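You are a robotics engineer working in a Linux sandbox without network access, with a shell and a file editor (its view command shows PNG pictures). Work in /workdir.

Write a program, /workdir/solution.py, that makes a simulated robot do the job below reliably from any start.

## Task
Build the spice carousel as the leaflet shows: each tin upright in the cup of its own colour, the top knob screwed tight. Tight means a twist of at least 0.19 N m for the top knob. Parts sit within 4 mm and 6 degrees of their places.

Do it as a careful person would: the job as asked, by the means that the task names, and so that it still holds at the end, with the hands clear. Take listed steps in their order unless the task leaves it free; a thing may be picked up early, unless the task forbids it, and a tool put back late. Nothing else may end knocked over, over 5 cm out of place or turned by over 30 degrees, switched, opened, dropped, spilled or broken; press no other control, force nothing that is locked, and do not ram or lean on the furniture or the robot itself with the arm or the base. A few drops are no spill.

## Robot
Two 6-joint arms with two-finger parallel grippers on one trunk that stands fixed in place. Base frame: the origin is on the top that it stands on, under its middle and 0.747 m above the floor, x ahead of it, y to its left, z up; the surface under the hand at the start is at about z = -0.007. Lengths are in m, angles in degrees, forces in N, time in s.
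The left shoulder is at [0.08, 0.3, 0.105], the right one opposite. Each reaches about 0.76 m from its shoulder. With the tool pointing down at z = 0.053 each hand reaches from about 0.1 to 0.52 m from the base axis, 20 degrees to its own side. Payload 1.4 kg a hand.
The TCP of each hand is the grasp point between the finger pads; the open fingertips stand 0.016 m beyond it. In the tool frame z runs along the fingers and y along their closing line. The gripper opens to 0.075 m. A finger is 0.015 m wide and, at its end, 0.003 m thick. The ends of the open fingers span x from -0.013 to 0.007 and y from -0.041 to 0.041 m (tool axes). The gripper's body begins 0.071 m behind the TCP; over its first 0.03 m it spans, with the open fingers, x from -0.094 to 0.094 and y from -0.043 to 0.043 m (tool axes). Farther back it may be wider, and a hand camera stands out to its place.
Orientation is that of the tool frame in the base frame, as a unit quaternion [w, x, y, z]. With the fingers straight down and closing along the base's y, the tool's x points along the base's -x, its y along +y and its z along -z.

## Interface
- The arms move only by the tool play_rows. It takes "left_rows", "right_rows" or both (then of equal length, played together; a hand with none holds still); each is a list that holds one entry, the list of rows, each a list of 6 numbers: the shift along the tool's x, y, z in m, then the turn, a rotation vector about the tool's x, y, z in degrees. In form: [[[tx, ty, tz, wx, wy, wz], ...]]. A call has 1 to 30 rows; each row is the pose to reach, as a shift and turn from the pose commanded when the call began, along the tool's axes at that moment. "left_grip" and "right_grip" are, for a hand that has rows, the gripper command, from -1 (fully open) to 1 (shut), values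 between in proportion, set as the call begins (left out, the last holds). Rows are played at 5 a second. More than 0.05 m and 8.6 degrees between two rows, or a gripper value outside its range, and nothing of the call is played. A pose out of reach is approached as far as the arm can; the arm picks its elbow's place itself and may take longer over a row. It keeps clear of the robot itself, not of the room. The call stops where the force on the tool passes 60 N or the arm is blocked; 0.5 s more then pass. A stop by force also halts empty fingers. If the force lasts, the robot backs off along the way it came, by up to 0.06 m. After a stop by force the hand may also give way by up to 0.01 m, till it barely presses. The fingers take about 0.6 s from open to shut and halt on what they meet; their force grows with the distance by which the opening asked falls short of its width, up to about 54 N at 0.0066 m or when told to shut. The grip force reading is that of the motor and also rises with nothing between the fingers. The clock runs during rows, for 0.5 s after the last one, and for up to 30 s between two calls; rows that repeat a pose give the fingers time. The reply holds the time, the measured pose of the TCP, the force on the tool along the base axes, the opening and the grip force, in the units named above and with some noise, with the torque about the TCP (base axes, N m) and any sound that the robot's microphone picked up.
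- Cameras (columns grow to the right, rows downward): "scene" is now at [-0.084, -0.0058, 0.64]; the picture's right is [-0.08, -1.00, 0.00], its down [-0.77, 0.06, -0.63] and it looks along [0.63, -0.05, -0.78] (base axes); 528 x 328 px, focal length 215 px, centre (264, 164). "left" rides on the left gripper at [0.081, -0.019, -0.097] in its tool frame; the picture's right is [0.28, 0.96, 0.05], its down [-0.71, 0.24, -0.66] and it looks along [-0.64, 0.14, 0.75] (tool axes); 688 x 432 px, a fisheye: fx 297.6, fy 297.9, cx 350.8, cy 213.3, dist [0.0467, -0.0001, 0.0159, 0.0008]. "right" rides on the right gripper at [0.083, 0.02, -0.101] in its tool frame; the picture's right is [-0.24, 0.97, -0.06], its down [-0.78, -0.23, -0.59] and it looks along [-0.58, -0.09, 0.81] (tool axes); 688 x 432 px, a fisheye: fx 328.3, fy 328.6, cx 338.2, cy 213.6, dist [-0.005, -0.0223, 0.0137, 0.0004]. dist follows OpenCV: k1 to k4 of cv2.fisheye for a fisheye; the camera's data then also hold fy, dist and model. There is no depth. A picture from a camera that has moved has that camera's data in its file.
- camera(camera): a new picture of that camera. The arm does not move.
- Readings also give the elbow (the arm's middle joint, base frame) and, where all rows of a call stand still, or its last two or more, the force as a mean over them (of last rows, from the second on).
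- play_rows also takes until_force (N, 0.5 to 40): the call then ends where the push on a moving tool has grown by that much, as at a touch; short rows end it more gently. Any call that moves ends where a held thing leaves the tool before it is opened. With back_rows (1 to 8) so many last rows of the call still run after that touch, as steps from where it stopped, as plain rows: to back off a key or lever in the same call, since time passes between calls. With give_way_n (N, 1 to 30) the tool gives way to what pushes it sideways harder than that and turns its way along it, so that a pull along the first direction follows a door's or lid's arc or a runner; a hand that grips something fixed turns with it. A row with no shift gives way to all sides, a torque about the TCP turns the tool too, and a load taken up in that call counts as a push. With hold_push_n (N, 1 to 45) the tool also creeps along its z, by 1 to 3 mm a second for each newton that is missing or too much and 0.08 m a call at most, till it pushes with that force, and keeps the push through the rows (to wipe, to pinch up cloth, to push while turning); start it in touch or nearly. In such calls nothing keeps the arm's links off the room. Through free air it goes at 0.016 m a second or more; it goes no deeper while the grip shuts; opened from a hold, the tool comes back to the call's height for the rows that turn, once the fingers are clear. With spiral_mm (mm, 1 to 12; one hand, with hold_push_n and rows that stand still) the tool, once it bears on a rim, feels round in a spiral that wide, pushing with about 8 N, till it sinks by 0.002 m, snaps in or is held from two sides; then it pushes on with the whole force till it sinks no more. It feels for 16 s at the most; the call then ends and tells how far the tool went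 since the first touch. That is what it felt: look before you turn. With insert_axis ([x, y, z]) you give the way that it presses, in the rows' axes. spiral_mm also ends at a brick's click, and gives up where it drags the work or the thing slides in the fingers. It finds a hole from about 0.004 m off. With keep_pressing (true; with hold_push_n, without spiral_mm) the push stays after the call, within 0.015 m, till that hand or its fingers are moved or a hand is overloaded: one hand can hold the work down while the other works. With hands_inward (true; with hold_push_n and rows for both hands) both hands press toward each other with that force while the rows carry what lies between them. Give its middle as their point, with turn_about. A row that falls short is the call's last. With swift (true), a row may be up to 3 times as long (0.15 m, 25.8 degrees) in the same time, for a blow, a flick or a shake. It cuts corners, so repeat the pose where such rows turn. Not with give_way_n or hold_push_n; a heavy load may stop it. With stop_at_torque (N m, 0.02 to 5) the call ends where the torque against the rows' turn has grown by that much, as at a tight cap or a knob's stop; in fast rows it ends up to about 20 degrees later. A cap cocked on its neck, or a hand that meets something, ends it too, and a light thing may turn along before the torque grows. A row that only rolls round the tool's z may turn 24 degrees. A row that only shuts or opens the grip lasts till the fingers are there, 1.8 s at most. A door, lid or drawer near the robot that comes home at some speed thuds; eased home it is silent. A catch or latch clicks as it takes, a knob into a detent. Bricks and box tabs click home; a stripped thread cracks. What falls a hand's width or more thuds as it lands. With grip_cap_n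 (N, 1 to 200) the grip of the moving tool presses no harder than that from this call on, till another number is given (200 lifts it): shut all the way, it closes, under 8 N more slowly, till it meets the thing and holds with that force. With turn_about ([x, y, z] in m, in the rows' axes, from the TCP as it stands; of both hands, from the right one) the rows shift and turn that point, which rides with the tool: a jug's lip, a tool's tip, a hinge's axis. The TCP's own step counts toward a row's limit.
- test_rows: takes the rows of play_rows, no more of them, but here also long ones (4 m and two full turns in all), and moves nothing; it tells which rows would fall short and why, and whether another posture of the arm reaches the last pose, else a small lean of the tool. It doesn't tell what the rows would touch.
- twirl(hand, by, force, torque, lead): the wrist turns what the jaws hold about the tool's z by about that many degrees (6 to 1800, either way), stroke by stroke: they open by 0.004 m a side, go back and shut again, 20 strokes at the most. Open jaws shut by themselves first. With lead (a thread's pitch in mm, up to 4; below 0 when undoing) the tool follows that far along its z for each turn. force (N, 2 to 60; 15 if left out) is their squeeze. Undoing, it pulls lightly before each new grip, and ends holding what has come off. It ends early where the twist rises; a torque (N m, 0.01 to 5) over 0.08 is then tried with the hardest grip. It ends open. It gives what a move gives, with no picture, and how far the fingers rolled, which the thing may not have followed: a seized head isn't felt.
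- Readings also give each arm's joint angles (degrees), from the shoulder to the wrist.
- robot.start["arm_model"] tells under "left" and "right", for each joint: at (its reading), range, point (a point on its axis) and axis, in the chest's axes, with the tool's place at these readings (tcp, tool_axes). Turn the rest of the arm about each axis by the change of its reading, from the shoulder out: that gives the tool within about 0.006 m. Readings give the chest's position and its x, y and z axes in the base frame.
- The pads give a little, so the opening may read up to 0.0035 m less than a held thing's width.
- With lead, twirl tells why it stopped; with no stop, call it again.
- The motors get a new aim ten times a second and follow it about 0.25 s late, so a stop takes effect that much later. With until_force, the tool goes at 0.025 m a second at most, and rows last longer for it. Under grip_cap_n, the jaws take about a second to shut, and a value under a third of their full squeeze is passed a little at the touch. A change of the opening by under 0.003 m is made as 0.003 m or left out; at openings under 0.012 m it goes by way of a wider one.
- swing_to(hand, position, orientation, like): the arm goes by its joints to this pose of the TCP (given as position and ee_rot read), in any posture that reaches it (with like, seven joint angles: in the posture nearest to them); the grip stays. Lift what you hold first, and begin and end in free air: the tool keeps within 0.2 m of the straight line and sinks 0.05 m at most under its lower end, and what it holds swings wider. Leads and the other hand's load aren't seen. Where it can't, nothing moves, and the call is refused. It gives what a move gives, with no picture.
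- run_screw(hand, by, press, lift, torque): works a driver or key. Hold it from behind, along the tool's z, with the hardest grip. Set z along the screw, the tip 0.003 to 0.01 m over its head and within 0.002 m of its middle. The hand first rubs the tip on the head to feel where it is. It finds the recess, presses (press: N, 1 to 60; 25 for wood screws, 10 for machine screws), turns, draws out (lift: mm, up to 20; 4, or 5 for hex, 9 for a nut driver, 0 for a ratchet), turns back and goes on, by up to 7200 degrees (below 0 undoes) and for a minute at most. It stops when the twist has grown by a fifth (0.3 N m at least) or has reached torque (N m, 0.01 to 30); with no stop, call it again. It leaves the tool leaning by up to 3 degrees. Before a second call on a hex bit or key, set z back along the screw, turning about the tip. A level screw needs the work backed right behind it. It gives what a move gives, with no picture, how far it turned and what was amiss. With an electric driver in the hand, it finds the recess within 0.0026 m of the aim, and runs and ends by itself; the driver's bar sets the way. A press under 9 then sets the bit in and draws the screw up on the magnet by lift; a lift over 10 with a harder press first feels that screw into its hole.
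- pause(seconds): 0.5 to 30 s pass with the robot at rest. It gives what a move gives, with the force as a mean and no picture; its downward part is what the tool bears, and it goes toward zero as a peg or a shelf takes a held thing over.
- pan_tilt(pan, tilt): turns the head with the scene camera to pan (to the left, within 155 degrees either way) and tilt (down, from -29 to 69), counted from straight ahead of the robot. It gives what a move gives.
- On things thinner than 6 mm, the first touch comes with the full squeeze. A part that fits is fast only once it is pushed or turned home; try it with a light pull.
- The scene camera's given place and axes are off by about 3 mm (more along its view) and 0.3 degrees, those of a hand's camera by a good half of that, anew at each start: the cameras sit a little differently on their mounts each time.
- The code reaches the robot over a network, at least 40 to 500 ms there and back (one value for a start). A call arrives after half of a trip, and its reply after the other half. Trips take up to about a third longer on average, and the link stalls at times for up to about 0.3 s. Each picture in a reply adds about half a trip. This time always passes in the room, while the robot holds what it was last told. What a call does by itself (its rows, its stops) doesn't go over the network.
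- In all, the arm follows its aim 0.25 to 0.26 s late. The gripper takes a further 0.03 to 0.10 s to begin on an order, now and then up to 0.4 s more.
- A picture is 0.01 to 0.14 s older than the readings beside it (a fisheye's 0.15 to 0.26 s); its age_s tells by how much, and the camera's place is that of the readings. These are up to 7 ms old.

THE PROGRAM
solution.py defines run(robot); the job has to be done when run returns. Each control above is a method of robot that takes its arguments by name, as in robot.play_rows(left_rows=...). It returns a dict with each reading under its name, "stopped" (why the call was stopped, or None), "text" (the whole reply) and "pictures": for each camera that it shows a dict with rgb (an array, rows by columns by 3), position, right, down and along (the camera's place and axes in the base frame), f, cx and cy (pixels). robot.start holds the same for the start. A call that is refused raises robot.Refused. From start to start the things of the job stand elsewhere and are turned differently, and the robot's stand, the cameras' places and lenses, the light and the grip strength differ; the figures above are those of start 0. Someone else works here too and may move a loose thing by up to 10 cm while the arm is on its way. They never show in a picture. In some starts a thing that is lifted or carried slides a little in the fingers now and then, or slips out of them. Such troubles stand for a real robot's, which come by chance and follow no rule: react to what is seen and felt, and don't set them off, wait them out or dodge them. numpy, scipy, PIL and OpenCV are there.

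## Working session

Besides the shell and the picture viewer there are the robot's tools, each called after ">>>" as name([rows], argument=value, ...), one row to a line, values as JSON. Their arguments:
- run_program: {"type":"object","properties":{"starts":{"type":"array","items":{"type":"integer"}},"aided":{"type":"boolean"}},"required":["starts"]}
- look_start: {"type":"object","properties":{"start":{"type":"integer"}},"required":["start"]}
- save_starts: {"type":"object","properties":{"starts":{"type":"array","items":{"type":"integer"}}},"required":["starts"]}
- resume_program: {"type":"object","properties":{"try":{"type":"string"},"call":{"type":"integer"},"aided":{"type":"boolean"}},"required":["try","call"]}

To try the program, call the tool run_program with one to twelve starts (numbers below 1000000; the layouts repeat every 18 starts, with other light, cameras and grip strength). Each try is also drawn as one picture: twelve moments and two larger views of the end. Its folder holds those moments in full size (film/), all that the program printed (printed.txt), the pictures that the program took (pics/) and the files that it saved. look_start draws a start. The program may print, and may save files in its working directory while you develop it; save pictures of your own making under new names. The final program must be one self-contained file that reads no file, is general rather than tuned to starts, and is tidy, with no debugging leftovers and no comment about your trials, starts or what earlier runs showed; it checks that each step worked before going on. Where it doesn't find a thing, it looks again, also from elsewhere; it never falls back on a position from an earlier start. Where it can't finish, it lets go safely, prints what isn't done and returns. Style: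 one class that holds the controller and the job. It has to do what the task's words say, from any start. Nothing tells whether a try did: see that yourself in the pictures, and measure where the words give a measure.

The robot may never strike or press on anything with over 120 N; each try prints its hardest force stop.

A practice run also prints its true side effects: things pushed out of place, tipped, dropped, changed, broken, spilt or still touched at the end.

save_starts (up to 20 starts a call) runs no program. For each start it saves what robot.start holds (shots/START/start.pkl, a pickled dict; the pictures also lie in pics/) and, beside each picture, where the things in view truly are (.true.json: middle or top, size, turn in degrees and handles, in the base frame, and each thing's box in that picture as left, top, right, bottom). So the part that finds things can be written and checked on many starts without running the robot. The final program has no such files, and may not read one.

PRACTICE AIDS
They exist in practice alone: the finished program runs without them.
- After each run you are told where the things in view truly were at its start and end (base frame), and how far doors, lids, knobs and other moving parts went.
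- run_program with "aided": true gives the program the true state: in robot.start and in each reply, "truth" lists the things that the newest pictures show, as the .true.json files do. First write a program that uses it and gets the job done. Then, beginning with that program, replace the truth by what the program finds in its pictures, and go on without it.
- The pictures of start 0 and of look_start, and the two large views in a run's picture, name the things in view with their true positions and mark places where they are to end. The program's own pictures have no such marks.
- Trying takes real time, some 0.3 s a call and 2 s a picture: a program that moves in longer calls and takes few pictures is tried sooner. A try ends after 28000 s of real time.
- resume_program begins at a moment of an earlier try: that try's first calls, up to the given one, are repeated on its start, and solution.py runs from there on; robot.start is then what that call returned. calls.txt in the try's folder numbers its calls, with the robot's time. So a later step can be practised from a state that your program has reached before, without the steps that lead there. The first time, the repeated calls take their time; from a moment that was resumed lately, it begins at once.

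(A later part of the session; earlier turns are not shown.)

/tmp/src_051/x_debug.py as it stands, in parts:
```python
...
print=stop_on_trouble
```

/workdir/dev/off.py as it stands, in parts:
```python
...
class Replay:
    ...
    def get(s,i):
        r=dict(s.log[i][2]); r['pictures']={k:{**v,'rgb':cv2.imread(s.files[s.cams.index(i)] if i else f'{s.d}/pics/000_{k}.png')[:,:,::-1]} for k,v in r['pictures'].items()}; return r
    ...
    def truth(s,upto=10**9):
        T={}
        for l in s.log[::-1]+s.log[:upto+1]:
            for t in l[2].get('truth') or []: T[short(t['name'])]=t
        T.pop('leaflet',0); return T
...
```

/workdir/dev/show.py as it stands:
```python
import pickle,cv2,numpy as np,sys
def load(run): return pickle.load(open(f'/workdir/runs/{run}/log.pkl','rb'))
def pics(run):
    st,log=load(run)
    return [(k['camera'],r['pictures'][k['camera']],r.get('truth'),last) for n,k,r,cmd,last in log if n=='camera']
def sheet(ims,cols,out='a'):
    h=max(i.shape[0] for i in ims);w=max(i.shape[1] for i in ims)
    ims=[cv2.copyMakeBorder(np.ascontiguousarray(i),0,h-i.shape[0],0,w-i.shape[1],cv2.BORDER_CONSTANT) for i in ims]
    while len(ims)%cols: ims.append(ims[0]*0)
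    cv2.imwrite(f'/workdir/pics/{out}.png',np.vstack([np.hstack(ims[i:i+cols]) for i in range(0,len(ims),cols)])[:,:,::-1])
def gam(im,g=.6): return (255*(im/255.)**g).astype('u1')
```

>>> run_program(starts=[152,162,164,165,163,166,168,169,170,171,172,173], aided=true)

```text
start 152: the program ran to its end; ended at 1811 s after 888 calls; force stops 0; side effects: none; picture: runs/052_start152/film.png
truly, at the start (base frame, m): carousel base middle [0.324, 0.216, 0.104], turned -14.0 degrees; ball race middle [0.452, 0.187, 0.005], turned -53.0 degrees; paprika tin middle [0.448, -0.036, 0.027], turned 76.0 degrees; turmeric tin middle [0.009, -0.163, 0.027], turned -147.0 degrees; oregano tin middle [0.178, 0.277, 0.027], turned -79.0 degrees; cinnamon tin middle [0.164, 0.106, 0.027], turned -5.0 degrees; poppy tin middle [0.267, -0.114, 0.027], turned -137.0 degrees; garlic tin middle [0.456, -0.128, 0.027], turned 47.0 degrees; large turntable middle [0.201, 0.583, 0.017], turned -72.0 degrees; cumin tin middle [0.347, 0.036, 0.027], turned 137.0 degrees; sumac tin middle [0.191, -0.047, 0.027], turned 155.0 degrees; pepper tin middle [0.307, 0.357, 0.027], turned -96.0 degrees; ginger tin middle [0.532, -0.073, 0.027], turned -14.0 degrees; small turntable middle [0.453, 0.404, 0.027], turned -75.0 degrees; spacer column middle [0.356, -0.099, 0.027], turned 141.0 degrees; brass collar middle [0.45, 0.276, 0.005], turned 64.0 degrees
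truly, at the end (base frame, m): paprika tin middle [0.273, 0.159, 0.064], turned 87.0 degrees; turmeric tin middle [0.347, 0.143, 0.064], turned -146.0 degrees; poppy tin middle [0.301, 0.289, 0.064], turned -68.0 degrees; garlic tin middle [0.249, 0.232, 0.064], turned 120.0 degrees; large turntable middle [0.324, 0.216, 0.048], turned -162.0 degrees; cumin tin middle [0.358, 0.178, 0.158], turned 157.0 degrees; sumac tin middle [0.362, 0.251, 0.158], turned -96.0 degrees; pepper tin middle [0.287, 0.254, 0.158], turned -86.0 degrees; ginger tin middle [0.285, 0.181, 0.158], turned 16.0 degrees; small turntable middle [0.323, 0.216, 0.152], turned -92.0 degrees; brass collar middle [0.324, 0.216, 0.187], turned -81.0 degrees; top knob middle [0.324, 0.216, 0.214], turned -50.0 degrees

start 162: the program ran to its end; ended at 1681 s after 908 calls; force stops 0; side effects: none; picture: runs/052_start162/film.png
truly, at the start (base frame, m): carousel base middle [0.385, 0.194, 0.095], turned -108.0 degrees; ball race middle [0.099, 0.143, -0.001], turned -8.0 degrees; paprika tin middle [0.22, -0.112, 0.021], turned 116.0 degrees; turmeric tin middle [0.138, 0.063, 0.021], turned 134.0 degrees; oregano tin middle [0.288, -0.291, 0.021], turned -60.0 degrees; cinnamon tin middle [0.465, 0.016, 0.021], turned 67.0 degrees; poppy tin middle [0.38, -0.016, 0.021], turned 176.0 degrees; garlic tin middle [0.333, -0.195, 0.021], turned 26.0 degrees; large turntable middle [0.411, 0.57, 0.011], turned 119.0 degrees; cumin tin middle [0.48, 0.106, 0.021], turned 108.0 degrees; sumac tin middle [0.459, -0.138, 0.021], turned -69.0 degrees; pepper tin middle [0.227, 0.146, 0.021], turned 146.0 degrees; ginger tin middle [0.325, 0.079, 0.021], turned 144.0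 degrees; small turntable middle [0.478, 0.339, 0.021], turned -92.0 degrees; spacer column middle [0.295, -0.071, 0.021], turned 151.0 degrees; brass collar middle [0.346, -0.096, -0.001], turned 178.0 degrees
truly, at the end (base frame, m): paprika tin middle [0.377, 0.269, 0.056], turned -170.0 degrees; turmeric tin middle [0.317, 0.227, 0.056], turned -93.0 degrees; oregano tin middle [0.323, 0.153, 0.056], turned -64.0 degrees; cinnamon tin middle [0.389, 0.121, 0.056], turned 100.0 degrees; large turntable middle [0.383, 0.195, 0.041], turned 64.0 degrees; cumin tin middle [0.392, 0.145, 0.148], turned 48.0 degrees; sumac tin middle [0.433, 0.203, 0.148], turned -9.0 degrees; pepper tin middle [0.374, 0.245, 0.148], turned -164.0 degrees; ginger tin middle [0.334, 0.187, 0.148], turned -176.0 degrees; small turntable middle [0.383, 0.195, 0.142], turned -126.0 degrees; brass collar middle [0.383, 0.195, 0.176], turned 178.0 degrees; top knob middle [0.384, 0.195, 0.202], turned 178.0 degrees

start 164: the program ran to its end; ended at 1868 s after 994 calls; force stops 0; side effects: none; picture: runs/052_start164/film.png
truly, at the start (base frame, m): carousel base middle [0.326, 0.165, 0.096], turned -75.0 degrees; paprika tin middle [0.389, -0.085, 0.02], turned 47.0 degrees; turmeric tin middle [0.396, 0.051, 0.02], turned 82.0 degrees; oregano tin middle [0.313, 0.002, 0.02], turned 18.0 degrees; cinnamon tin middle [0.306, -0.358, 0.02], turned -129.0 degrees; poppy tin middle [0.222, -0.049, 0.02], turned -39.0 degrees; garlic tin middle [0.555, -0.15, 0.02], turned 161.0 degrees; large turntable middle [0.303, 0.607, 0.011], turned -172.0 degrees; cumin tin middle [0.111, 0.01, 0.02], turned -36.0 degrees; sumac tin middle [0.25, -0.117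, 0.02], turned 59.0 degrees; pepper tin middle [0.11, -0.151, 0.02], turned 19.0 degrees; ginger tin middle [0.474, -0.262, 0.02], turned -118.0 degrees; small turntable middle [0.405, 0.362, 0.021], turned -77.0 degrees; spacer column middle [0.457, -0.192, 0.021], turned -61.0 degrees; brass collar middle [0.464, -0.07, -0.001], turned -91.0 degrees; top knob middle [0.356, -0.169, 0.01], turned -63.0 degrees
truly, at the end (base frame, m): paprika tin middle [0.266, 0.208, 0.057], turned 137.0 degrees; turmeric tin middle [0.258, 0.133, 0.057], turned 63.0 degrees; oregano tin middle [0.319, 0.089, 0.057], turned 58.0 degrees; garlic tin middle [0.335, 0.24, 0.057], turned -180.0 degrees; large turntable middle [0.327, 0.163, 0.041], turned 114.0 degrees; cumin tin middle [0.342, 0.114, 0.15], turned 33.0 degrees; sumac tin middle [0.376, 0.178, 0.15], turned 138.0 degrees; pepper tin middle [0.312, 0.214, 0.15], turned 69.0 degrees; ginger tin middle [0.278, 0.149, 0.15], turned -88.0 degrees; small turntable middle [0.327, 0.164, 0.144], turned -118.0 degrees; brass collar middle [0.327, 0.164, 0.179], turned -73.0 degrees; top knob middle [0.327, 0.164, 0.205], turned 36.0 degrees

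start 165: the program ran to its end; ended at 1912 s after 799 calls; force stops 0; side effects: none; picture: runs/052_start165/film.png
truly, at the start (base frame, m): carousel base middle [0.227, 0.171, 0.093], turned -30.0 degrees; ball race middle [0.359, 0.007, 0.002], turned -15.0 degrees; paprika tin middle [0.532, -0.203, 0.022], turned -21.0 degrees; turmeric tin middle [0.489, -0.279, 0.022], turned -132.0 degrees; oregano tin middle [0.367, 0.067, 0.022], turned -75.0 degrees; cinnamon tin middle [0.455, 0.003, 0.022], turned 67.0 degrees; poppy tin middle [0.4, -0.175, 0.022], turned 127.0 degrees; garlic tin middle [0.164, -0.453, 0.022], turned -42.0 degrees; large turntable middle [0.274, 0.438, 0.013], turned -114.0 degrees; cumin tin middle [0.366, -0.281, 0.022], turned 57.0 degrees; sumac tin middle [0.144, 0.011, 0.022], turned 52.0 degrees; pepper tin middle [0.208, -0.253, 0.022], turned 95.0 degrees; ginger tin middle [0.434, -0.108, 0.022], turned -7.0 degrees; small turntable middle [0.417, 0.222, 0.023], turned -84.0 degrees; spacer column middle [0.486, -0.099, 0.023], turned -87.0 degrees; brass collar middle [0.21, -0.168, 0.002], turned 163.0 degrees
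truly, at the end (base frame, m): paprika tin middle [0.168, 0.198, 0.056], turned 38.0 degrees; turmeric tin middle [0.174, 0.128, 0.056], turned -83.0 degrees; oregano tin middle [0.24, 0.099, 0.056], turned -26.0 degrees; garlic tin middle [0.226, 0.241, 0.056], turned -13.0 degrees; large turntable middle [0.232, 0.17, 0.042], turned 126.0 degrees; cumin tin middle [0.279, 0.156, 0.144], turned 157.0 degrees; sumac tin middle [0.246, 0.216, 0.144], turned 52.0 degrees; pepper tin middle [0.186, 0.185, 0.144], turned 154.0 degrees; ginger tin middle [0.217, 0.123, 0.144], turned 33.0 degrees; small turntable middle [0.232, 0.17, 0.139], turned -63.0 degrees; brass collar middle [0.232, 0.17, 0.171], turned 173.0 degrees; top knob middle [0.232, 0.17, 0.195], turned 113.0 degrees

start 163: the program ran to its end; ended at 1866 s after 879 calls; force stops 0; side effects: none; picture: runs/052_start163/film.png
truly, at the start (base frame, m): carousel base middle [0.284, 0.168, 0.097], turned -93.0 degrees; ball race middle [0.469, 0.22, -0.003], turned -26.0 degrees; paprika tin middle [0.433, -0.02, 0.019], turned -55.0 degrees; turmeric tin middle [0.255, -0.047, 0.019], turned -97.0 degrees; oregano tin middle [0.493, -0.056, 0.019], turned -48.0 degrees; cinnamon tin middle [0.393, -0.103, 0.019], turned -137.0 degrees; poppy tin middle [0.29, -0.247, 0.019], turned -95.0 degrees; garlic tin middle [0.152, 0.215, 0.019], turned -1.0 degrees; large turntable middle [0.161, 0.553, 0.009], turned -177.0 degrees; cumin tin middle [0.534, -0.263, 0.019], turned 16.0 degrees; sumac tin middle [0.31, -0.38, 0.019], turned -111.0 degrees; pepper tin middle [0.488, 0.082, 0.019], turned -127.0 degrees; ginger tin middle [0.136, 0.128, 0.019], turned 92.0 degrees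; small turntable middle [0.431, 0.358, 0.02], turned -107.0 degrees; spacer column middle [0.203, -0.146, 0.02], turned 117.0 degrees; brass collar middle [0.364, 0.036, -0.003], turned -143.0 degrees
truly, at the end (base frame, m): paprika tin middle [0.259, 0.242, 0.057], turned -14.0 degrees; turmeric tin middle [0.207, 0.184, 0.057], turned -77.0 degrees; oregano tin middle [0.232, 0.109, 0.057], turned 43.0 degrees; cinnamon tin middle [0.307, 0.092, 0.057], turned -137.0 degrees; large turntable middle [0.284, 0.168, 0.041], turned 78.0 degrees; cumin tin middle [0.272, 0.116, 0.153], turned 76.0 degrees; sumac tin middle [0.337, 0.155, 0.153], turned -31.0 degrees; pepper tin middle [0.295, 0.22, 0.153], turned -127.0 degrees; ginger tin middle [0.231, 0.179, 0.153], turned 82.0 degrees; small turntable middle [0.284, 0.167, 0.147], turned -148.0 degrees; brass collar middle [0.284, 0.168, 0.183], turned 117.0 degrees; top knob middle [0.284, 0.168, 0.21], turned -127.0 degrees

start 166: the program ran to its end; ended at 1551 s after 829 calls; force stops 0; side effects: none; picture: runs/052_start166/film.png
truly, at the start (base frame, m): carousel base middle [0.305, 0.115, 0.096], turned -90.0 degrees; ball race middle [0.191, 0.282, 0.004], turned 55.0 degrees; paprika tin middle [0.201, -0.359, 0.024], turned 139.0 degrees; turmeric tin middle [0.424, -0.133, 0.024], turned -13.0 degrees; oregano tin middle [0.149, 0.005, 0.024], turned -15.0 degrees; cinnamon tin middle [0.326, -0.005, 0.024], turned 77.0 degrees; poppy tin middle [0.339, -0.239, 0.024], turned 109.0 degrees; garlic tin middle [0.426, 0.013, 0.024], turned 44.0 degrees; large turntable middle [0.241, 0.54, 0.015], turned 79.0 degrees; cumin tin middle [0.471, -0.199, 0.024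], turned -45.0 degrees; sumac tin middle [0.18, 0.1, 0.024], turned 63.0 degrees; pepper tin middle [0.489, -0.055, 0.024], turned -10.0 degrees; ginger tin middle [0.25, -0.067, 0.024], turned -168.0 degrees; small turntable middle [0.425, 0.281, 0.025], turned -77.0 degrees; spacer column middle [0.237, -0.179, 0.025], turned 25.0 degrees; brass collar middle [0.429, 0.158, 0.004], turned -48.0 degrees
truly, at the end (base frame, m): turmeric tin middle [0.311, 0.187, 0.059], turned -24.0 degrees; oregano tin middle [0.246, 0.155, 0.059], turned -36.0 degrees; cinnamon tin middle [0.241, 0.085, 0.059], turned 77.0 degrees; poppy tin middle [0.299, 0.044, 0.059], turned 138.0 degrees; large turntable middle [0.305, 0.115, 0.044], turned -5.0 degrees; cumin tin middle [0.321, 0.07, 0.146], turned 27.0 degrees; sumac tin middle [0.35, 0.132, 0.146], turned -138.0 degrees; pepper tin middle [0.288, 0.162, 0.146], turned 59.0 degrees; ginger tin middle [0.259, 0.098, 0.146], turned -98.0 degrees; small turntable middle [0.305, 0.115, 0.141], turned -115.0 degrees; brass collar middle [0.305, 0.115, 0.174], turned 170.0 degrees; top knob middle [0.305, 0.115, 0.198], turned 4.0 degrees

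start 168: the program ran to its end; ended at 1595 s after 825 calls; force stops 0; side effects: none; picture: runs/052_start168/film.png
truly, at the start (base frame, m): carousel base middle [0.288, 0.184, 0.099], turned -54.0 degrees; ball race middle [0.509, 0.23, 0.004], turned 105.0 degrees; paprika tin middle [0.44, 0.18, 0.026], turned -72.0 degrees; turmeric tin middle [0.518, -0.018, 0.026], turned 52.0 degrees; oregano tin middle [0.324, -0.085, 0.026], turned -132.0 degrees; cinnamon tin middle [0.268, 0.011, 0.026], turned -3.0 degrees; poppy tin middle [0.482, 0.069, 0.026], turned 174.0 degrees; garlic tin middle [0.582, -0.039, 0.026], turned 136.0 degrees; large turntable middle [0.162, 0.509, 0.016], turned -120.0 degrees; cumin tin middle [0.113, 0.184, 0.026], turned -49.0 degrees; sumac tin middle [0.437, 0.267, 0.026], turned -26.0 degrees; pepper tin middle [0.176, -0.102, 0.026], turned -10.0 degrees; ginger tin middle [0.321, -0.175, 0.026], turned 78.0 degrees; small turntable middle [0.422, 0.445, 0.026], turned 2.0 degrees; spacer column middle [0.398, -0.081, 0.026], turned 46.0 degrees; brass collar middle [0.34, 0.017, 0.004], turned 159.0 degrees
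truly, at the end (base frame, m): paprika tin middle [0.253, 0.25, 0.061], turned -30.0 degrees; turmeric tin middle [0.213, 0.187, 0.061], turned 89.0 degrees; oregano tin middle [0.248, 0.122, 0.061], turned -102.0 degrees; cinnamon tin middle [0.322, 0.12, 0.061], turned 28.0 degrees; large turntable middle [0.288, 0.184, 0.046], turned 88.0 degrees; cumin tin middle [0.337, 0.181, 0.152], turned -39.0 degrees; sumac tin middle [0.29, 0.235, 0.152], turned -57.0 degrees; pepper tin middle [0.237, 0.188, 0.152], turned 30.0 degrees; ginger tin middle [0.284, 0.135, 0.152], turned 128.0 degrees; small turntable middle [0.287, 0.184, 0.146], turned -49.0 degrees; brass collar middle [0.288, 0.185, 0.18], turned -155.0 degrees; top knob middle [0.288, 0.184, 0.205], turned 13.0 degrees

start 169: the program ran to its end; ended at 1603 s after 891 calls; force stops 0; side effects: none; picture: runs/052_start169/film.png
truly, at the start (base frame, m): carousel base middle [0.234, 0.164, 0.108], turned 4.0 degrees; ball race middle [0.458, 0.27, 0.006], turned -95.0 degrees; paprika tin middle [0.264, -0.043, 0.029], turned 151.0 degrees; turmeric tin middle [0.504, -0.093, 0.029], turned -115.0 degrees; oregano tin middle [0.207, -0.15, 0.029], turned 58.0 degrees; cinnamon tin middle [0.378, 0.232, 0.029], turned 27.0 degrees; poppy tin middle [0.342, -0.023, 0.029], turned -151.0 degrees; garlic tin middle [0.453, 0.066, 0.029], turned 102.0 degrees; large turntable middle [0.231, 0.672, 0.019], turned -150.0 degrees; cumin tin middle [0.161, -0.026, 0.029], turned 96.0 degrees; sumac tin middle [0.418, -0.151, 0.029], turned 73.0 degrees; pepper tin middle [0.278, 0.346, 0.029], turned 165.0 degrees; ginger tin middle [0.319, 0.074, 0.029], turned -36.0 degrees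; small turntable middle [0.398, 0.42, 0.029], turned -89.0 degrees; spacer column middle [0.289, -0.152, 0.029], turned -49.0 degrees; brass collar middle [0.355, 0.185, 0.006], turned 77.0 degrees
truly, at the end (base frame, m): paprika tin middle [0.239, 0.261, 0.067], turned -176.0 degrees; turmeric tin middle [0.163, 0.24, 0.067], turned -84.0 degrees; oregano tin middle [0.144, 0.163, 0.067], turned 69.0 degrees; cinnamon tin middle [0.2, 0.107, 0.067], turned -21.0 degrees; poppy tin middle [0.276, 0.128, 0.067], turned -129.0 degrees; large turntable middle [0.22, 0.184, 0.051], turned 46.0 degrees; cumin tin middle [0.215, 0.13, 0.165], turned 82.0 degrees; sumac tin middle [0.274, 0.179, 0.165], turned 119.0 degrees; pepper tin middle [0.225, 0.237, 0.165], turned 132.0 degrees; ginger tin middle [0.165, 0.188, 0.165], turned 31.0 degrees; small turntable middle [0.22, 0.184, 0.159], turned -140.0 degrees; brass collar middle [0.22, 0.183, 0.195], turned -143.0 degrees; top knob middle [0.22, 0.183, 0.222], turned -41.0 degrees

start 170: the program ran to its end; ended at 1575 s after 788 calls; force stops 0; side effects: none; picture: runs/052_start170/film.png
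truly, at the start (base frame, m): carousel base middle [0.324, 0.216, 0.104], turned -14.0 degrees; ball race middle [0.452, 0.187, 0.005], turned -53.0 degrees; paprika tin middle [0.448, -0.036, 0.027], turned 76.0 degrees; turmeric tin middle [0.009, -0.163, 0.027], turned -147.0 degrees; oregano tin middle [0.178, 0.277, 0.027], turned -79.0 degrees; cinnamon tin middle [0.164, 0.106, 0.027], turned -5.0 degrees; poppy tin middle [0.267, -0.114, 0.027], turned -137.0 degrees; garlic tin middle [0.456, -0.128, 0.027], turned 47.0 degrees; large turntable middle [0.201, 0.583, 0.017], turned -72.0 degrees; cumin tin middle [0.347, 0.036, 0.027], turned 137.0 degrees; sumac tin middle [0.191, -0.047, 0.027], turned 155.0 degrees; pepper tin middle [0.307, 0.357, 0.027], turned -96.0 degrees; ginger tin middle [0.532, -0.073, 0.027], turned -14.0 degrees; small turntable middle [0.453, 0.404, 0.027], turned -75.0 degrees; spacer column middle [0.356, -0.099, 0.027], turned 141.0 degrees; brass collar middle [0.45, 0.276, 0.005], turned 64.0 degrees
truly, at the end (base frame, m): paprika tin middle [0.27, 0.16, 0.064], turned 87.0 degrees; turmeric tin middle [0.345, 0.143, 0.064], turned -137.0 degrees; poppy tin middle [0.301, 0.29, 0.064], turned -77.0 degrees; garlic tin middle [0.248, 0.234, 0.064], turned 118.0 degrees; large turntable middle [0.323, 0.216, 0.048], turned -164.0 degrees; cumin tin middle [0.359, 0.178, 0.158], turned 157.0 degrees; sumac tin middle [0.36, 0.252, 0.158], turned -95.0 degrees; pepper tin middle [0.286, 0.253, 0.158], turned -86.0 degrees; ginger tin middle [0.285, 0.179, 0.158], turned 16.0 degrees; small turntable middle [0.322, 0.216, 0.152], turned -91.0 degrees; brass collar middle [0.322, 0.216, 0.187], turned 154.0 degrees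; top knob middle [0.322, 0.216, 0.214], turned -51.0 degrees

start 171: the program ran to its end; ended at 1715 s after 845 calls; force stops 0; side effects: none; picture: runs/052_start171/film.png
truly, at the start (base frame, m): carousel base middle [0.263, 0.21, 0.107], turned -92.0 degrees; ball race middle [0.284, 0.365, 0.006], turned 13.0 degrees; paprika tin middle [0.167, -0.029, 0.029], turned 122.0 degrees; turmeric tin middle [0.289, 0.044, 0.029], turned -49.0 degrees; oregano tin middle [0.473, 0.029, 0.029], turned -122.0 degrees; cinnamon tin middle [0.473, 0.207, 0.029], turned 147.0 degrees; poppy tin middle [0.477, -0.092, 0.029], turned -96.0 degrees; garlic tin middle [0.432, -0.25, 0.029], turned -85.0 degrees; large turntable middle [0.488, 0.615, 0.019], turned -108.0 degrees; cumin tin middle [0.31, -0.202, 0.029], turned 129.0 degrees; sumac tin middle [0.407, 0.036, 0.029], turned 108.0 degrees; pepper tin middle [0.301, -0.102, 0.029], turned -52.0 degrees; ginger tin middle [0.377, -0.09, 0.029], turned -78.0 degrees; small turntable middle [0.45, 0.35, 0.029], turned -92.0 degrees; spacer column middle [0.28, -0.032, 0.029], turned 68.0 degrees; brass collar middle [0.542, -0.029, 0.006], turned 103.0 degrees
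truly, at the end (base frame, m): paprika tin middle [0.188, 0.212, 0.066], turned 70.0 degrees; turmeric tin middle [0.22, 0.142, 0.066], turned -40.0 degrees; oregano tin middle [0.299, 0.135, 0.066], turned -123.0 degrees; garlic tin middle [0.232, 0.277, 0.066], turned -45.0 degrees; large turntable middle [0.265, 0.206, 0.05], turned 145.0 degrees; cumin tin middle [0.266, 0.152, 0.162], turned 170.0 degrees; sumac tin middle [0.318, 0.208, 0.162], turned 128.0 degrees; pepper tin middle [0.262, 0.258, 0.162], turned -42.0 degrees; ginger tin middle [0.213, 0.203, 0.162], turned -39.0 degrees; small turntable middle [0.265, 0.205, 0.156], turned -133.0 degrees; brass collar middle [0.265, 0.205, 0.192], turned 133.0 degrees; top knob middle [0.265, 0.205, 0.219], turned -160.0 degrees

start 172: the program ran to its end; ended at 1434 s after 816 calls; force stops 0; side effects: none; picture: runs/052_start172/film.png
truly, at the start (base frame, m): carousel base middle [0.17, 0.018, 0.096], turned -122.0 degrees; ball race middle [0.51, -0.114, -0.002], turned 57.0 degrees; paprika tin middle [0.525, -0.416, 0.02], turned -88.0 degrees; turmeric tin middle [0.275, -0.515, 0.02], turned 124.0 degrees; oregano tin middle [0.133, -0.186, 0.02], turned 110.0 degrees; cinnamon tin middle [0.373, -0.327, 0.02], turned -178.0 degrees; poppy tin middle [0.402, -0.454, 0.02], turned -10.0 degrees; garlic tin middle [0.085, -0.563, 0.02], turned 149.0 degrees; large turntable middle [0.248, 0.304, 0.01], turned 85.0 degrees; cumin tin middle [0.287, -0.292, 0.02], turned -170.0 degrees; pepper tin middle [0.51, -0.197, 0.02], turned 40.0 degrees; ginger tin middle [0.457, -0.267, 0.02], turned -135.0 degrees; small turntable middle [0.448, 0.014, 0.021], turned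 -95.0 degrees; spacer column middle [0.28, -0.178, 0.021], turned 15.0 degrees; brass collar middle [0.337, -0.206, -0.002], turned -147.0 degrees; top knob middle [0.41, -0.138, 0.009], turned 148.0 degrees
truly, at the end (base frame, m): carousel base middle [0.17, 0.018, 0.096], turned -122.0 degrees; turmeric tin middle [0.211, 0.081, 0.057], turned -106.0 degrees; oregano tin middle [0.135, 0.085, 0.057], turned 120.0 degrees; cinnamon tin middle [0.094, 0.021, 0.057], turned -149.0 degrees; poppy tin middle [0.129, -0.047, 0.057], turned 150.0 degrees; large turntable middle [0.17, 0.018, 0.041], turned -33.0 degrees; cumin tin middle [0.218, -0.002, 0.151], turned -109.0 degrees; sumac tin middle [0.191, 0.067, 0.151], turned 111.0 degrees; pepper tin middle [0.123, 0.037, 0.151], turned 173.0 degrees; ginger tin middle [0.15, -0.03, 0.151], turned -65.0 degrees; small turntable middle [0.17, 0.018, 0.145], turned -67.0 degrees; brass collar middle [0.17, 0.018, 0.18], turned -152.0 degrees; top knob middle [0.17, 0.018, 0.206], turned 144.0 degrees

start 173: the program ran to its end; ended at 1456 s after 751 calls; force stops 0; side effects: none; picture: runs/052_start173/film.png
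truly, at the start (base frame, m): carousel base middle [0.272, 0.117, 0.092], turned -94.0 degrees; ball race middle [0.513, 0.041, -0.003], turned 137.0 degrees; paprika tin middle [0.487, 0.138, 0.018], turned 178.0 degrees; turmeric tin middle [0.253, -0.167, 0.018], turned 160.0 degrees; oregano tin middle [0.477, -0.04, 0.018], turned 119.0 degrees; cinnamon tin middle [0.523, -0.165, 0.018], turned 169.0 degrees; poppy tin middle [0.4, -0.103, 0.018], turned 83.0 degrees; garlic tin middle [0.33, -0.057, 0.018], turned 162.0 degrees; large turntable middle [0.212, 0.493, 0.009], turned 17.0 degrees; cumin tin middle [0.153, -0.214, 0.018], turned 52.0 degrees; sumac tin middle [0.342, -0.404, 0.018], turned -30.0 degrees; pepper tin middle [0.423, 0.169, 0.018], turned 134.0 degrees; ginger tin middle [0.431, -0.184, 0.018], turned 126.0 degrees; small turntable middle [0.451, 0.345, 0.019], turned -90.0 degrees; spacer column middle [0.43, 0.002, 0.019], turned 100.0 degrees; brass collar middle [0.186, -0.049, -0.003], turned 176.0 degrees
truly, at the end (base frame, m): paprika tin middle [0.257, 0.041, 0.054], turned 153.0 degrees; cinnamon tin middle [0.284, 0.187, 0.054], turned -156.0 degrees; poppy tin middle [0.214, 0.162, 0.054], turned 107.0 degrees; garlic tin middle [0.2, 0.09, 0.054], turned -134.0 degrees; large turntable middle [0.27, 0.114, 0.038], turned -131.0 degrees; cumin tin middle [0.269, 0.065, 0.144], turned 28.0 degrees; sumac tin middle [0.319, 0.113, 0.144], turned 13.0 degrees; pepper tin middle [0.271, 0.165, 0.144], turned 139.0 degrees; ginger tin middle [0.219, 0.116, 0.144], turned 129.0 degrees; small turntable middle [0.27, 0.114, 0.139], turned -136.0 degrees; brass collar middle [0.27, 0.114, 0.173], turned 159.0 degrees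; top knob middle [0.27, 0.114, 0.198], turned 114.0 degrees
```

```bash
cd /workdir; cp -r src /tmp/src_052; for d in runs/052_*; do echo "== $d"; grep -h "Trying\|HEARD\|STOP.*[^e]$\|audit\|built\|Not done\|END\|Error\|review" $d/out.txt | grep -v "torque" | cut -c1-130 | uniq -c; done
```

```text
== runs/052_start152
      1 Trying again: something has been moved
      1 Trying again: stopped in row 6 (left hand): the held thing left the tool; the commanded pose is now the measured one
      1 Trying again: the ball race is not in the hand
      1 Trying again: stopped in row 8 (left hand): the held thing left the tool; the commanded pose is now the measured one
      1 Trying again: the large turntable is not in the hand
      1  866 1763  review knob
      1  877 1784  audit ['sumac']
      1  877 1784  review sumac
      1 The carousel is built. The knob was tightened with 0.39 N m.
      1 END real 2314 sim 1811 cpu 61
== runs/052_start162
      1 Trying again: something has been moved
      1  886 1636  review knob
      1  897 1655  audit ['sumac']
      1  897 1655  review sumac
      1 The carousel is built. The knob was tightened with 0.41 N m.
      1 END real 2738 sim 1680 cpu 58
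== runs/052_start163
      1  868 1845  review knob
      1  879 1866  audit []
      1 The carousel is built. The knob was tightened with 0.56 N m.
      1 END real 2573 sim 1866 cpu 59
== runs/052_start164
      4 Trying again: no hand can reach the ball race
      1 Trying again: a pose was out of reach
      1 Trying again: no hand can reach the ball race
      6 Trying again: a pose was out of reach
      1 Trying again: the ball race is not where it was
      1 Trying again: a pose was out of reach
      1  970 1825  review knob
      1  981 1843  audit ['sumac']
      1  981 1843  review sumac
      1 The carousel is built. The knob was tightened with 0.53 N m.
      1 END real 2433 sim 1868 cpu 66
== runs/052_start165
      1  788 1889  review knob
      1  799 1912  audit []
      1 The carousel is built. The knob was tightened with 0.61 N m.
      1 END real 2394 sim 1912 cpu 53
== runs/052_start166
      1  807 1505  review knob
      1  818 1524  audit ['sumac']
      1  818 1524  review sumac
      1 The carousel is built. The knob was tightened with 0.38 N m.
      1 END real 2017 sim 1551 cpu 54
== runs/052_start168
      1 Trying again: the cinnamon is not where it was
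      1  814 1575  review knob
      1  825 1595  audit []
      1 The carousel is built. The knob was tightened with 0.48 N m.
      1 END real 2166 sim 1595 cpu 53
== runs/052_start169
      1 Trying again: the paprika is not where it was
      1 !! HEARD thud
      1 Trying again: stopped in row 6 (left hand): the held thing left the tool; the commanded pose is now the measured one
      1 Trying again: the garlic is not in the hand
      1  880 1586  review knob
      1  891 1603  audit []
      1 The carousel is built. The knob was tightened with 0.39 N m.
      1 END real 2304 sim 1603 cpu 62
== runs/052_start170
      1 Trying again: the oregano is not where it was
      1  777 1556  review knob
      1  788 1575  audit []
      1 The carousel is built. The knob was tightened with 0.39 N m.
      1 END real 2069 sim 1575 cpu 55
== runs/052_start171
      1 Trying again: the paprika is not where it was
      1  834 1696  review knob
      1  845 1715  audit []
      1 The carousel is built. The knob was tightened with 0.54 N m.
      1 END real 2152 sim 1715 cpu 58
== runs/052_start172
      1 Trying again: stopped in row 6 (right hand): the held thing left the tool; the commanded pose is now the measured one
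      1 Trying again: the ball race is not in the hand
      1  805 1414  review knob
      1  816 1434  audit []
      1 The carousel is built. The knob was tightened with 0.39 N m.
      1 END real 1781 sim 1434 cpu 62
== runs/052_start173
      1  740 1435  review knob
      1  751 1455  audit []
      1 The carousel is built. The knob was tightened with 0.42 N m.
      1 END real 1982 sim 1455 cpu 45
```

View /workdir/runs/052_start169/film.png

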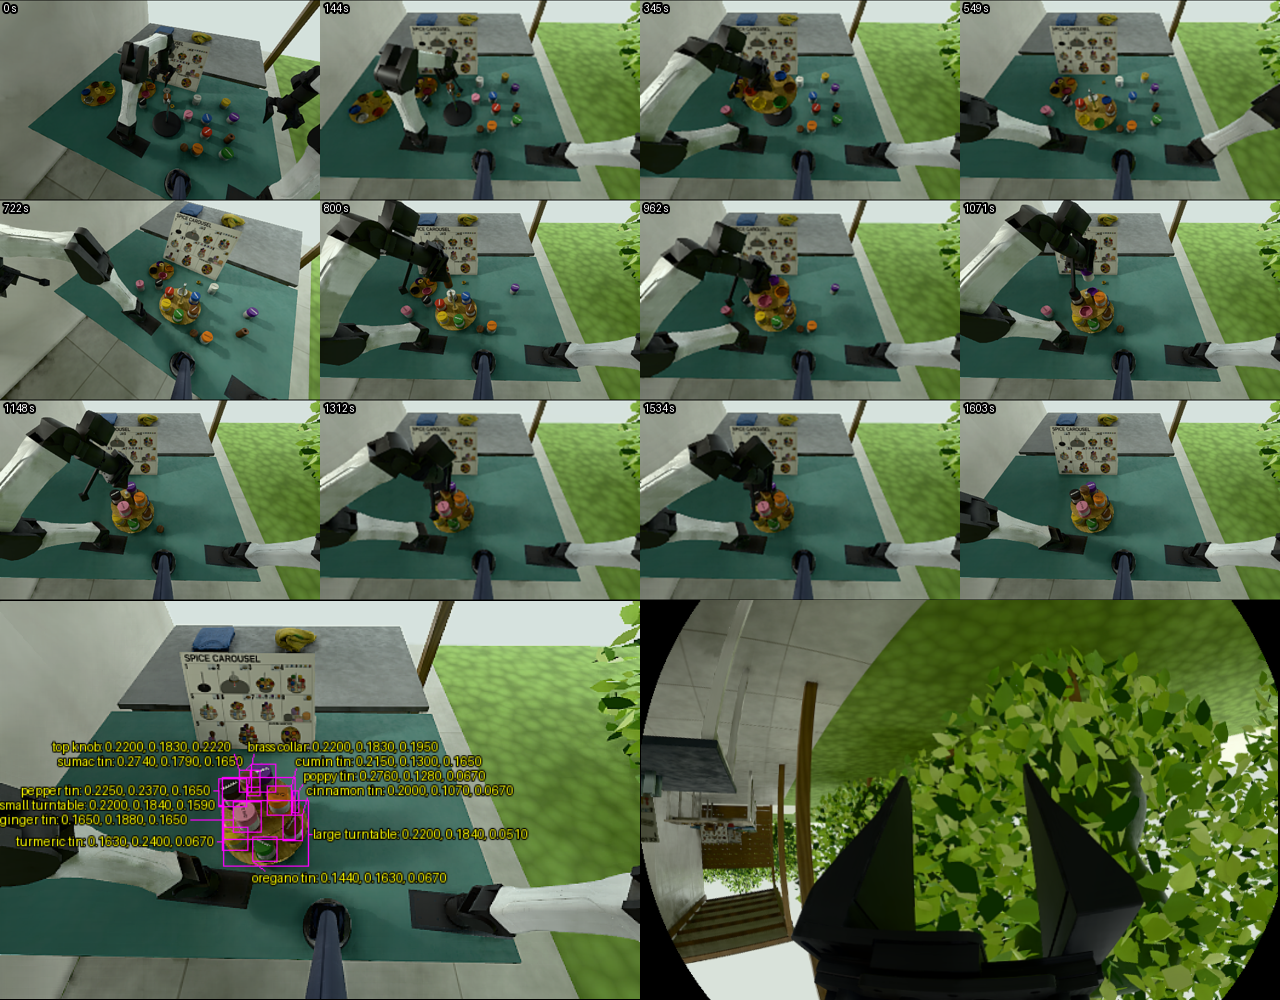

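```bash
cd /workdir/dev && export OMP_NUM_THREADS=1 && cat > mv.py <<'E'
from off import *
for d in sorted(glob.glob('/workdir/runs/%s_start*'%sys.argv[1])):
    R=Replay(d.split('/')[-1]); last=None; first=None; ev=[]
    for i,l in enumerate(R.log):
        for t in l[2].get('truth') or []:
            if t['name']=='carousel base':
                c=np.r_[np.array(t['centre'][:2])*1000,t['yaw']]
                if first is None: first=c
                if last is not None and norm(c-last)>4: ev.append((i,(c-last).round().tolist()))
                last=c
    F=max(norm(l[2].get(a+'_ft_force',[0])) for l in R.log for a in('left','right'))
    T=R.truth(); print(d[-3:],(last-first).round(),'Fmax %.0f'%F,'tilts',max(t['tilt'] for t in T.values()),ev)
E
python mv.py 052; cd ..; for n in 168 169 170 171; do grep -B5 -A12 "not where" runs/052_start$n/out.txt | grep -v "base E\|inspect\|STEP" | cut -c1-150; echo; done; sed -n 25,100p runs/052_start164/out.txt | grep -v "base E\|STEP" | cut -c1-150
```

```text
152 [0. 0. 0.] Fmax 10 tilts 0 []
162 [-1.  1.  0.] Fmax 13 tilts 0 []
163 [0. 0. 0.] Fmax 9 tilts 0 []
164 [ 1. -1.  1.] Fmax 19 tilts 0 []
165 [ 5. -1.  4.] Fmax 22 tilts 0 []
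166 [0. 0. 0.] Fmax 11 tilts 0 []
168 [0. 0. 0.] Fmax 10 tilts 1 []
169 [-14.  19. -10.] Fmax 15 tilts 0 [(453, [-6.0, 2.0, -5.0]), (512, [-7.0, 11.0, -2.0])]
170 [-2.  0.  0.] Fmax 13 tilts 0 []
171 [ 2. -5.  5.] Fmax 7 tilts 0 [(124, [2.0, -4.0, 4.0]), (125, [1.0, -3.0, 3.0])]
172 [0. 0. 0.] Fmax 8 tilts 0 []
173 [-2. -3.  3.] Fmax 9 tilts 0 [(595, [-3.0, -2.0, 4.0])]
 197  432  pick left cinnamon (270 13 43)(-50 12 0)
 202  441   spot cinnam 0.87 #47 E(1.6 1.9 -1.5)t0 
 204  444   together left cinnamon False -0.02
 204  444   spot cinnam -0.02 #48 E(48.6 -23.1 -1.6)t0 
 204  444  forget cinnamon (270 13 0)
Trying again: the cinnamon is not where it was
 215  467  confirm cinnamon E(1.1 1.7 -1.7)t0
 220  482   sure True
 220  482  pick left cinnamon (222 38 43)(-60 12 0)
 225  491   spot cinnam 0.87 #57 E(1.1 1.6 -1.7)t0 
 231  501   held w (-0.7) lag (-0.7 1.3 -6.6)
 231  501  insert left cinnamon (322 120 79)(-30 12 -0)

 211  391  pick left paprika (264 -42 43)(-70 12 0)
 216  398   spot paprik 0.88 #49 E(-0.3 1.0 -1.2)t0 
 218  401   together left paprika False 0.01
 218  401   spot paprik 0.01 #50 E(-9.3 57.0 -1.2)t0 
 218  401  forget paprika (264 -42 0)
Trying again: the paprika is not where it was
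 230  425  confirm paprika E(-0.2 -0.0 -1.4)t0
 235  439   sure True
 235  439  pick left paprika (273 -99 43)(-60 12 0)
 243  469   spot paprik 0.90 #59 E(-0.3 0.3 -0.6)t0 
 250  479   held w (-0.5) lag (0.6 -0.6 -2.7)
 250  479  insert left paprika (239 247 79)(-20 12 0)

 320  677  pick left oregano (200 372 43)(60 12 0)
 325  683   spot oregan 0.81 #75 E(-3.5 -1.3 1.3)t0 
 327  686   together left oregano False -0.03
 327  686   spot oregan -0.03 #76 E(-38.5 -87.3 1.3)t0 
 327  686  forget oregano (200 372 0)
Trying again: the oregano is not where it was
 338  706  confirm oregano E(-4.2 -1.1 1.3)t0
 342  716   sure True
 342  716  pick left oregano (234 457 43)(40 12 0)
 347  723   spot oregan 0.80 #85 E(-4.3 -1.7 1.4)t0 
 353  735   held w (0.1) lag (-0.9 0.6 -5.8)
 353  735  insert left oregano (392 199 77)(-50 12 0)

 182  413  pick left paprika (171 -30 43)(-70 12 0)
 187  421   spot paprik 0.87 #41 E(4.2 -0.6 -1.0)t0 
 189  424   together left paprika False -0.00
 189  424   spot paprik -0.00 #42 E(-46.8 -72.7 -0.8)t0 
 189  424  forget paprika (171 -30 0)
Trying again: the paprika is not where it was
 201  451  confirm paprika E(4.4 -0.3 -0.9)t0
 206  466   sure True
 206  466  pick left paprika (222 43 43)(-30 12 0)
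 211  475   spot paprik 0.87 #51 E(3.9 -0.4 -1.0)t0 
 219  488   held w (-0.3) lag (-0.9 1.0 -5.8)
 219  488  insert left paprika (191 210 79)(-80 12 -0)

  51  109  inspect left (135 358 0)
  51  109  inspect right (135 358 0)
  58  134   sure True
  58  134  confirm cinnamon E(-1.8 3.3 3.8)t0
  58  134  inspect right (304 -355 0)
  63  144   sure True
Trying again: no hand can reach the ball race
Trying again: no hand can reach the ball race
Trying again: no hand can reach the ball race
Trying again: no hand can reach the ball race
  63  144  pick left ball race (135 358 13)(-18 -20 0)
  66  156   detour left (-229 670 240)(128 45 0)
  70  164   spot ball r 0.85 #25 E(-4.4 -0.0 3.0)t0 
Trying again: a pose was out of reach
Trying again: no hand can reach the ball race
  72  166  pick left ball race (135 358 13)(-12 -10 0)
  77  171   spot ball r 0.85 #27 E(-4.5 0.2 2.8)t0 
Trying again: a pose was out of reach
  80  174  pick left ball race (134 358 13)(-19 -20 0)
  85  178   spot ball r 0.87 #29 E(-4.6 0.4 2.7)t0 
Trying again: a pose was out of reach
  88  181  pick left ball race (134 358 13)(-30 -43 0)
  93  186   spot ball r 0.90 #31 E(-4.6 0.4 2.4)t0 
Trying again: a pose was out of reach
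 102  197  pick left ball race (134 358 13)(-24 -30 0)
 107  203   spot ball r 0.88 #34 E(-4.6 0.4 3.1)t0 
Trying again: a pose was out of reach
 109  205  pick left ball race (134 358 13)(-19 -20 0)
 114  209   spot ball r 0.89 #36 E(-4.6 0.5 3.0)t0 
Trying again: a pose was out of reach
 116  211  pick left ball race (134 358 13)(-16 -10 0)
Trying again: a pose was out of reach
 121  216  pick left ball race (134 358 13)(-28 -38 0)
 126  221   spot ball r 0.83 #39 E(-4.6 0.5 2.9)t0 
 138  236   held w (-1.8) lag (5.2 -0.5 -7.2)
 138  236  set_down left ball race
 142  239   spot ball r 0.79 #42 E(-4.3 0.7 0.9)t10 (1 0 13)(-0 -39 1)
 144  243   creep 2 lag (1.0 0.2 -1.0) TRUE(-120.0 184.0)t1
 148  247   spot ball r 0.93 #43 E(-4.7 0.2 3.3)t0 
 149  248  inspect left (322 166 111)
 154  260  inspect left (322 166 111)
 158  266  pick left ball race (201 350 13)(77 38 0)
 163  274   spot ball r 0.79 #49 E(-4.3 -0.2 3.1)t0 
 165  276   together left ball race False 0.01
 165  276   spot ball r 0.01 #50 E(23.7 84.7 3.2)t0 
 165  276  forget ball race (201 350 0)
Trying again: the ball race is not where it was
 176  292  confirm ball race E(-3.6 0.3 3.3)t0
 176  292  inspect left (173 265 0)
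 181  302  inspect left (173 265 0)
```

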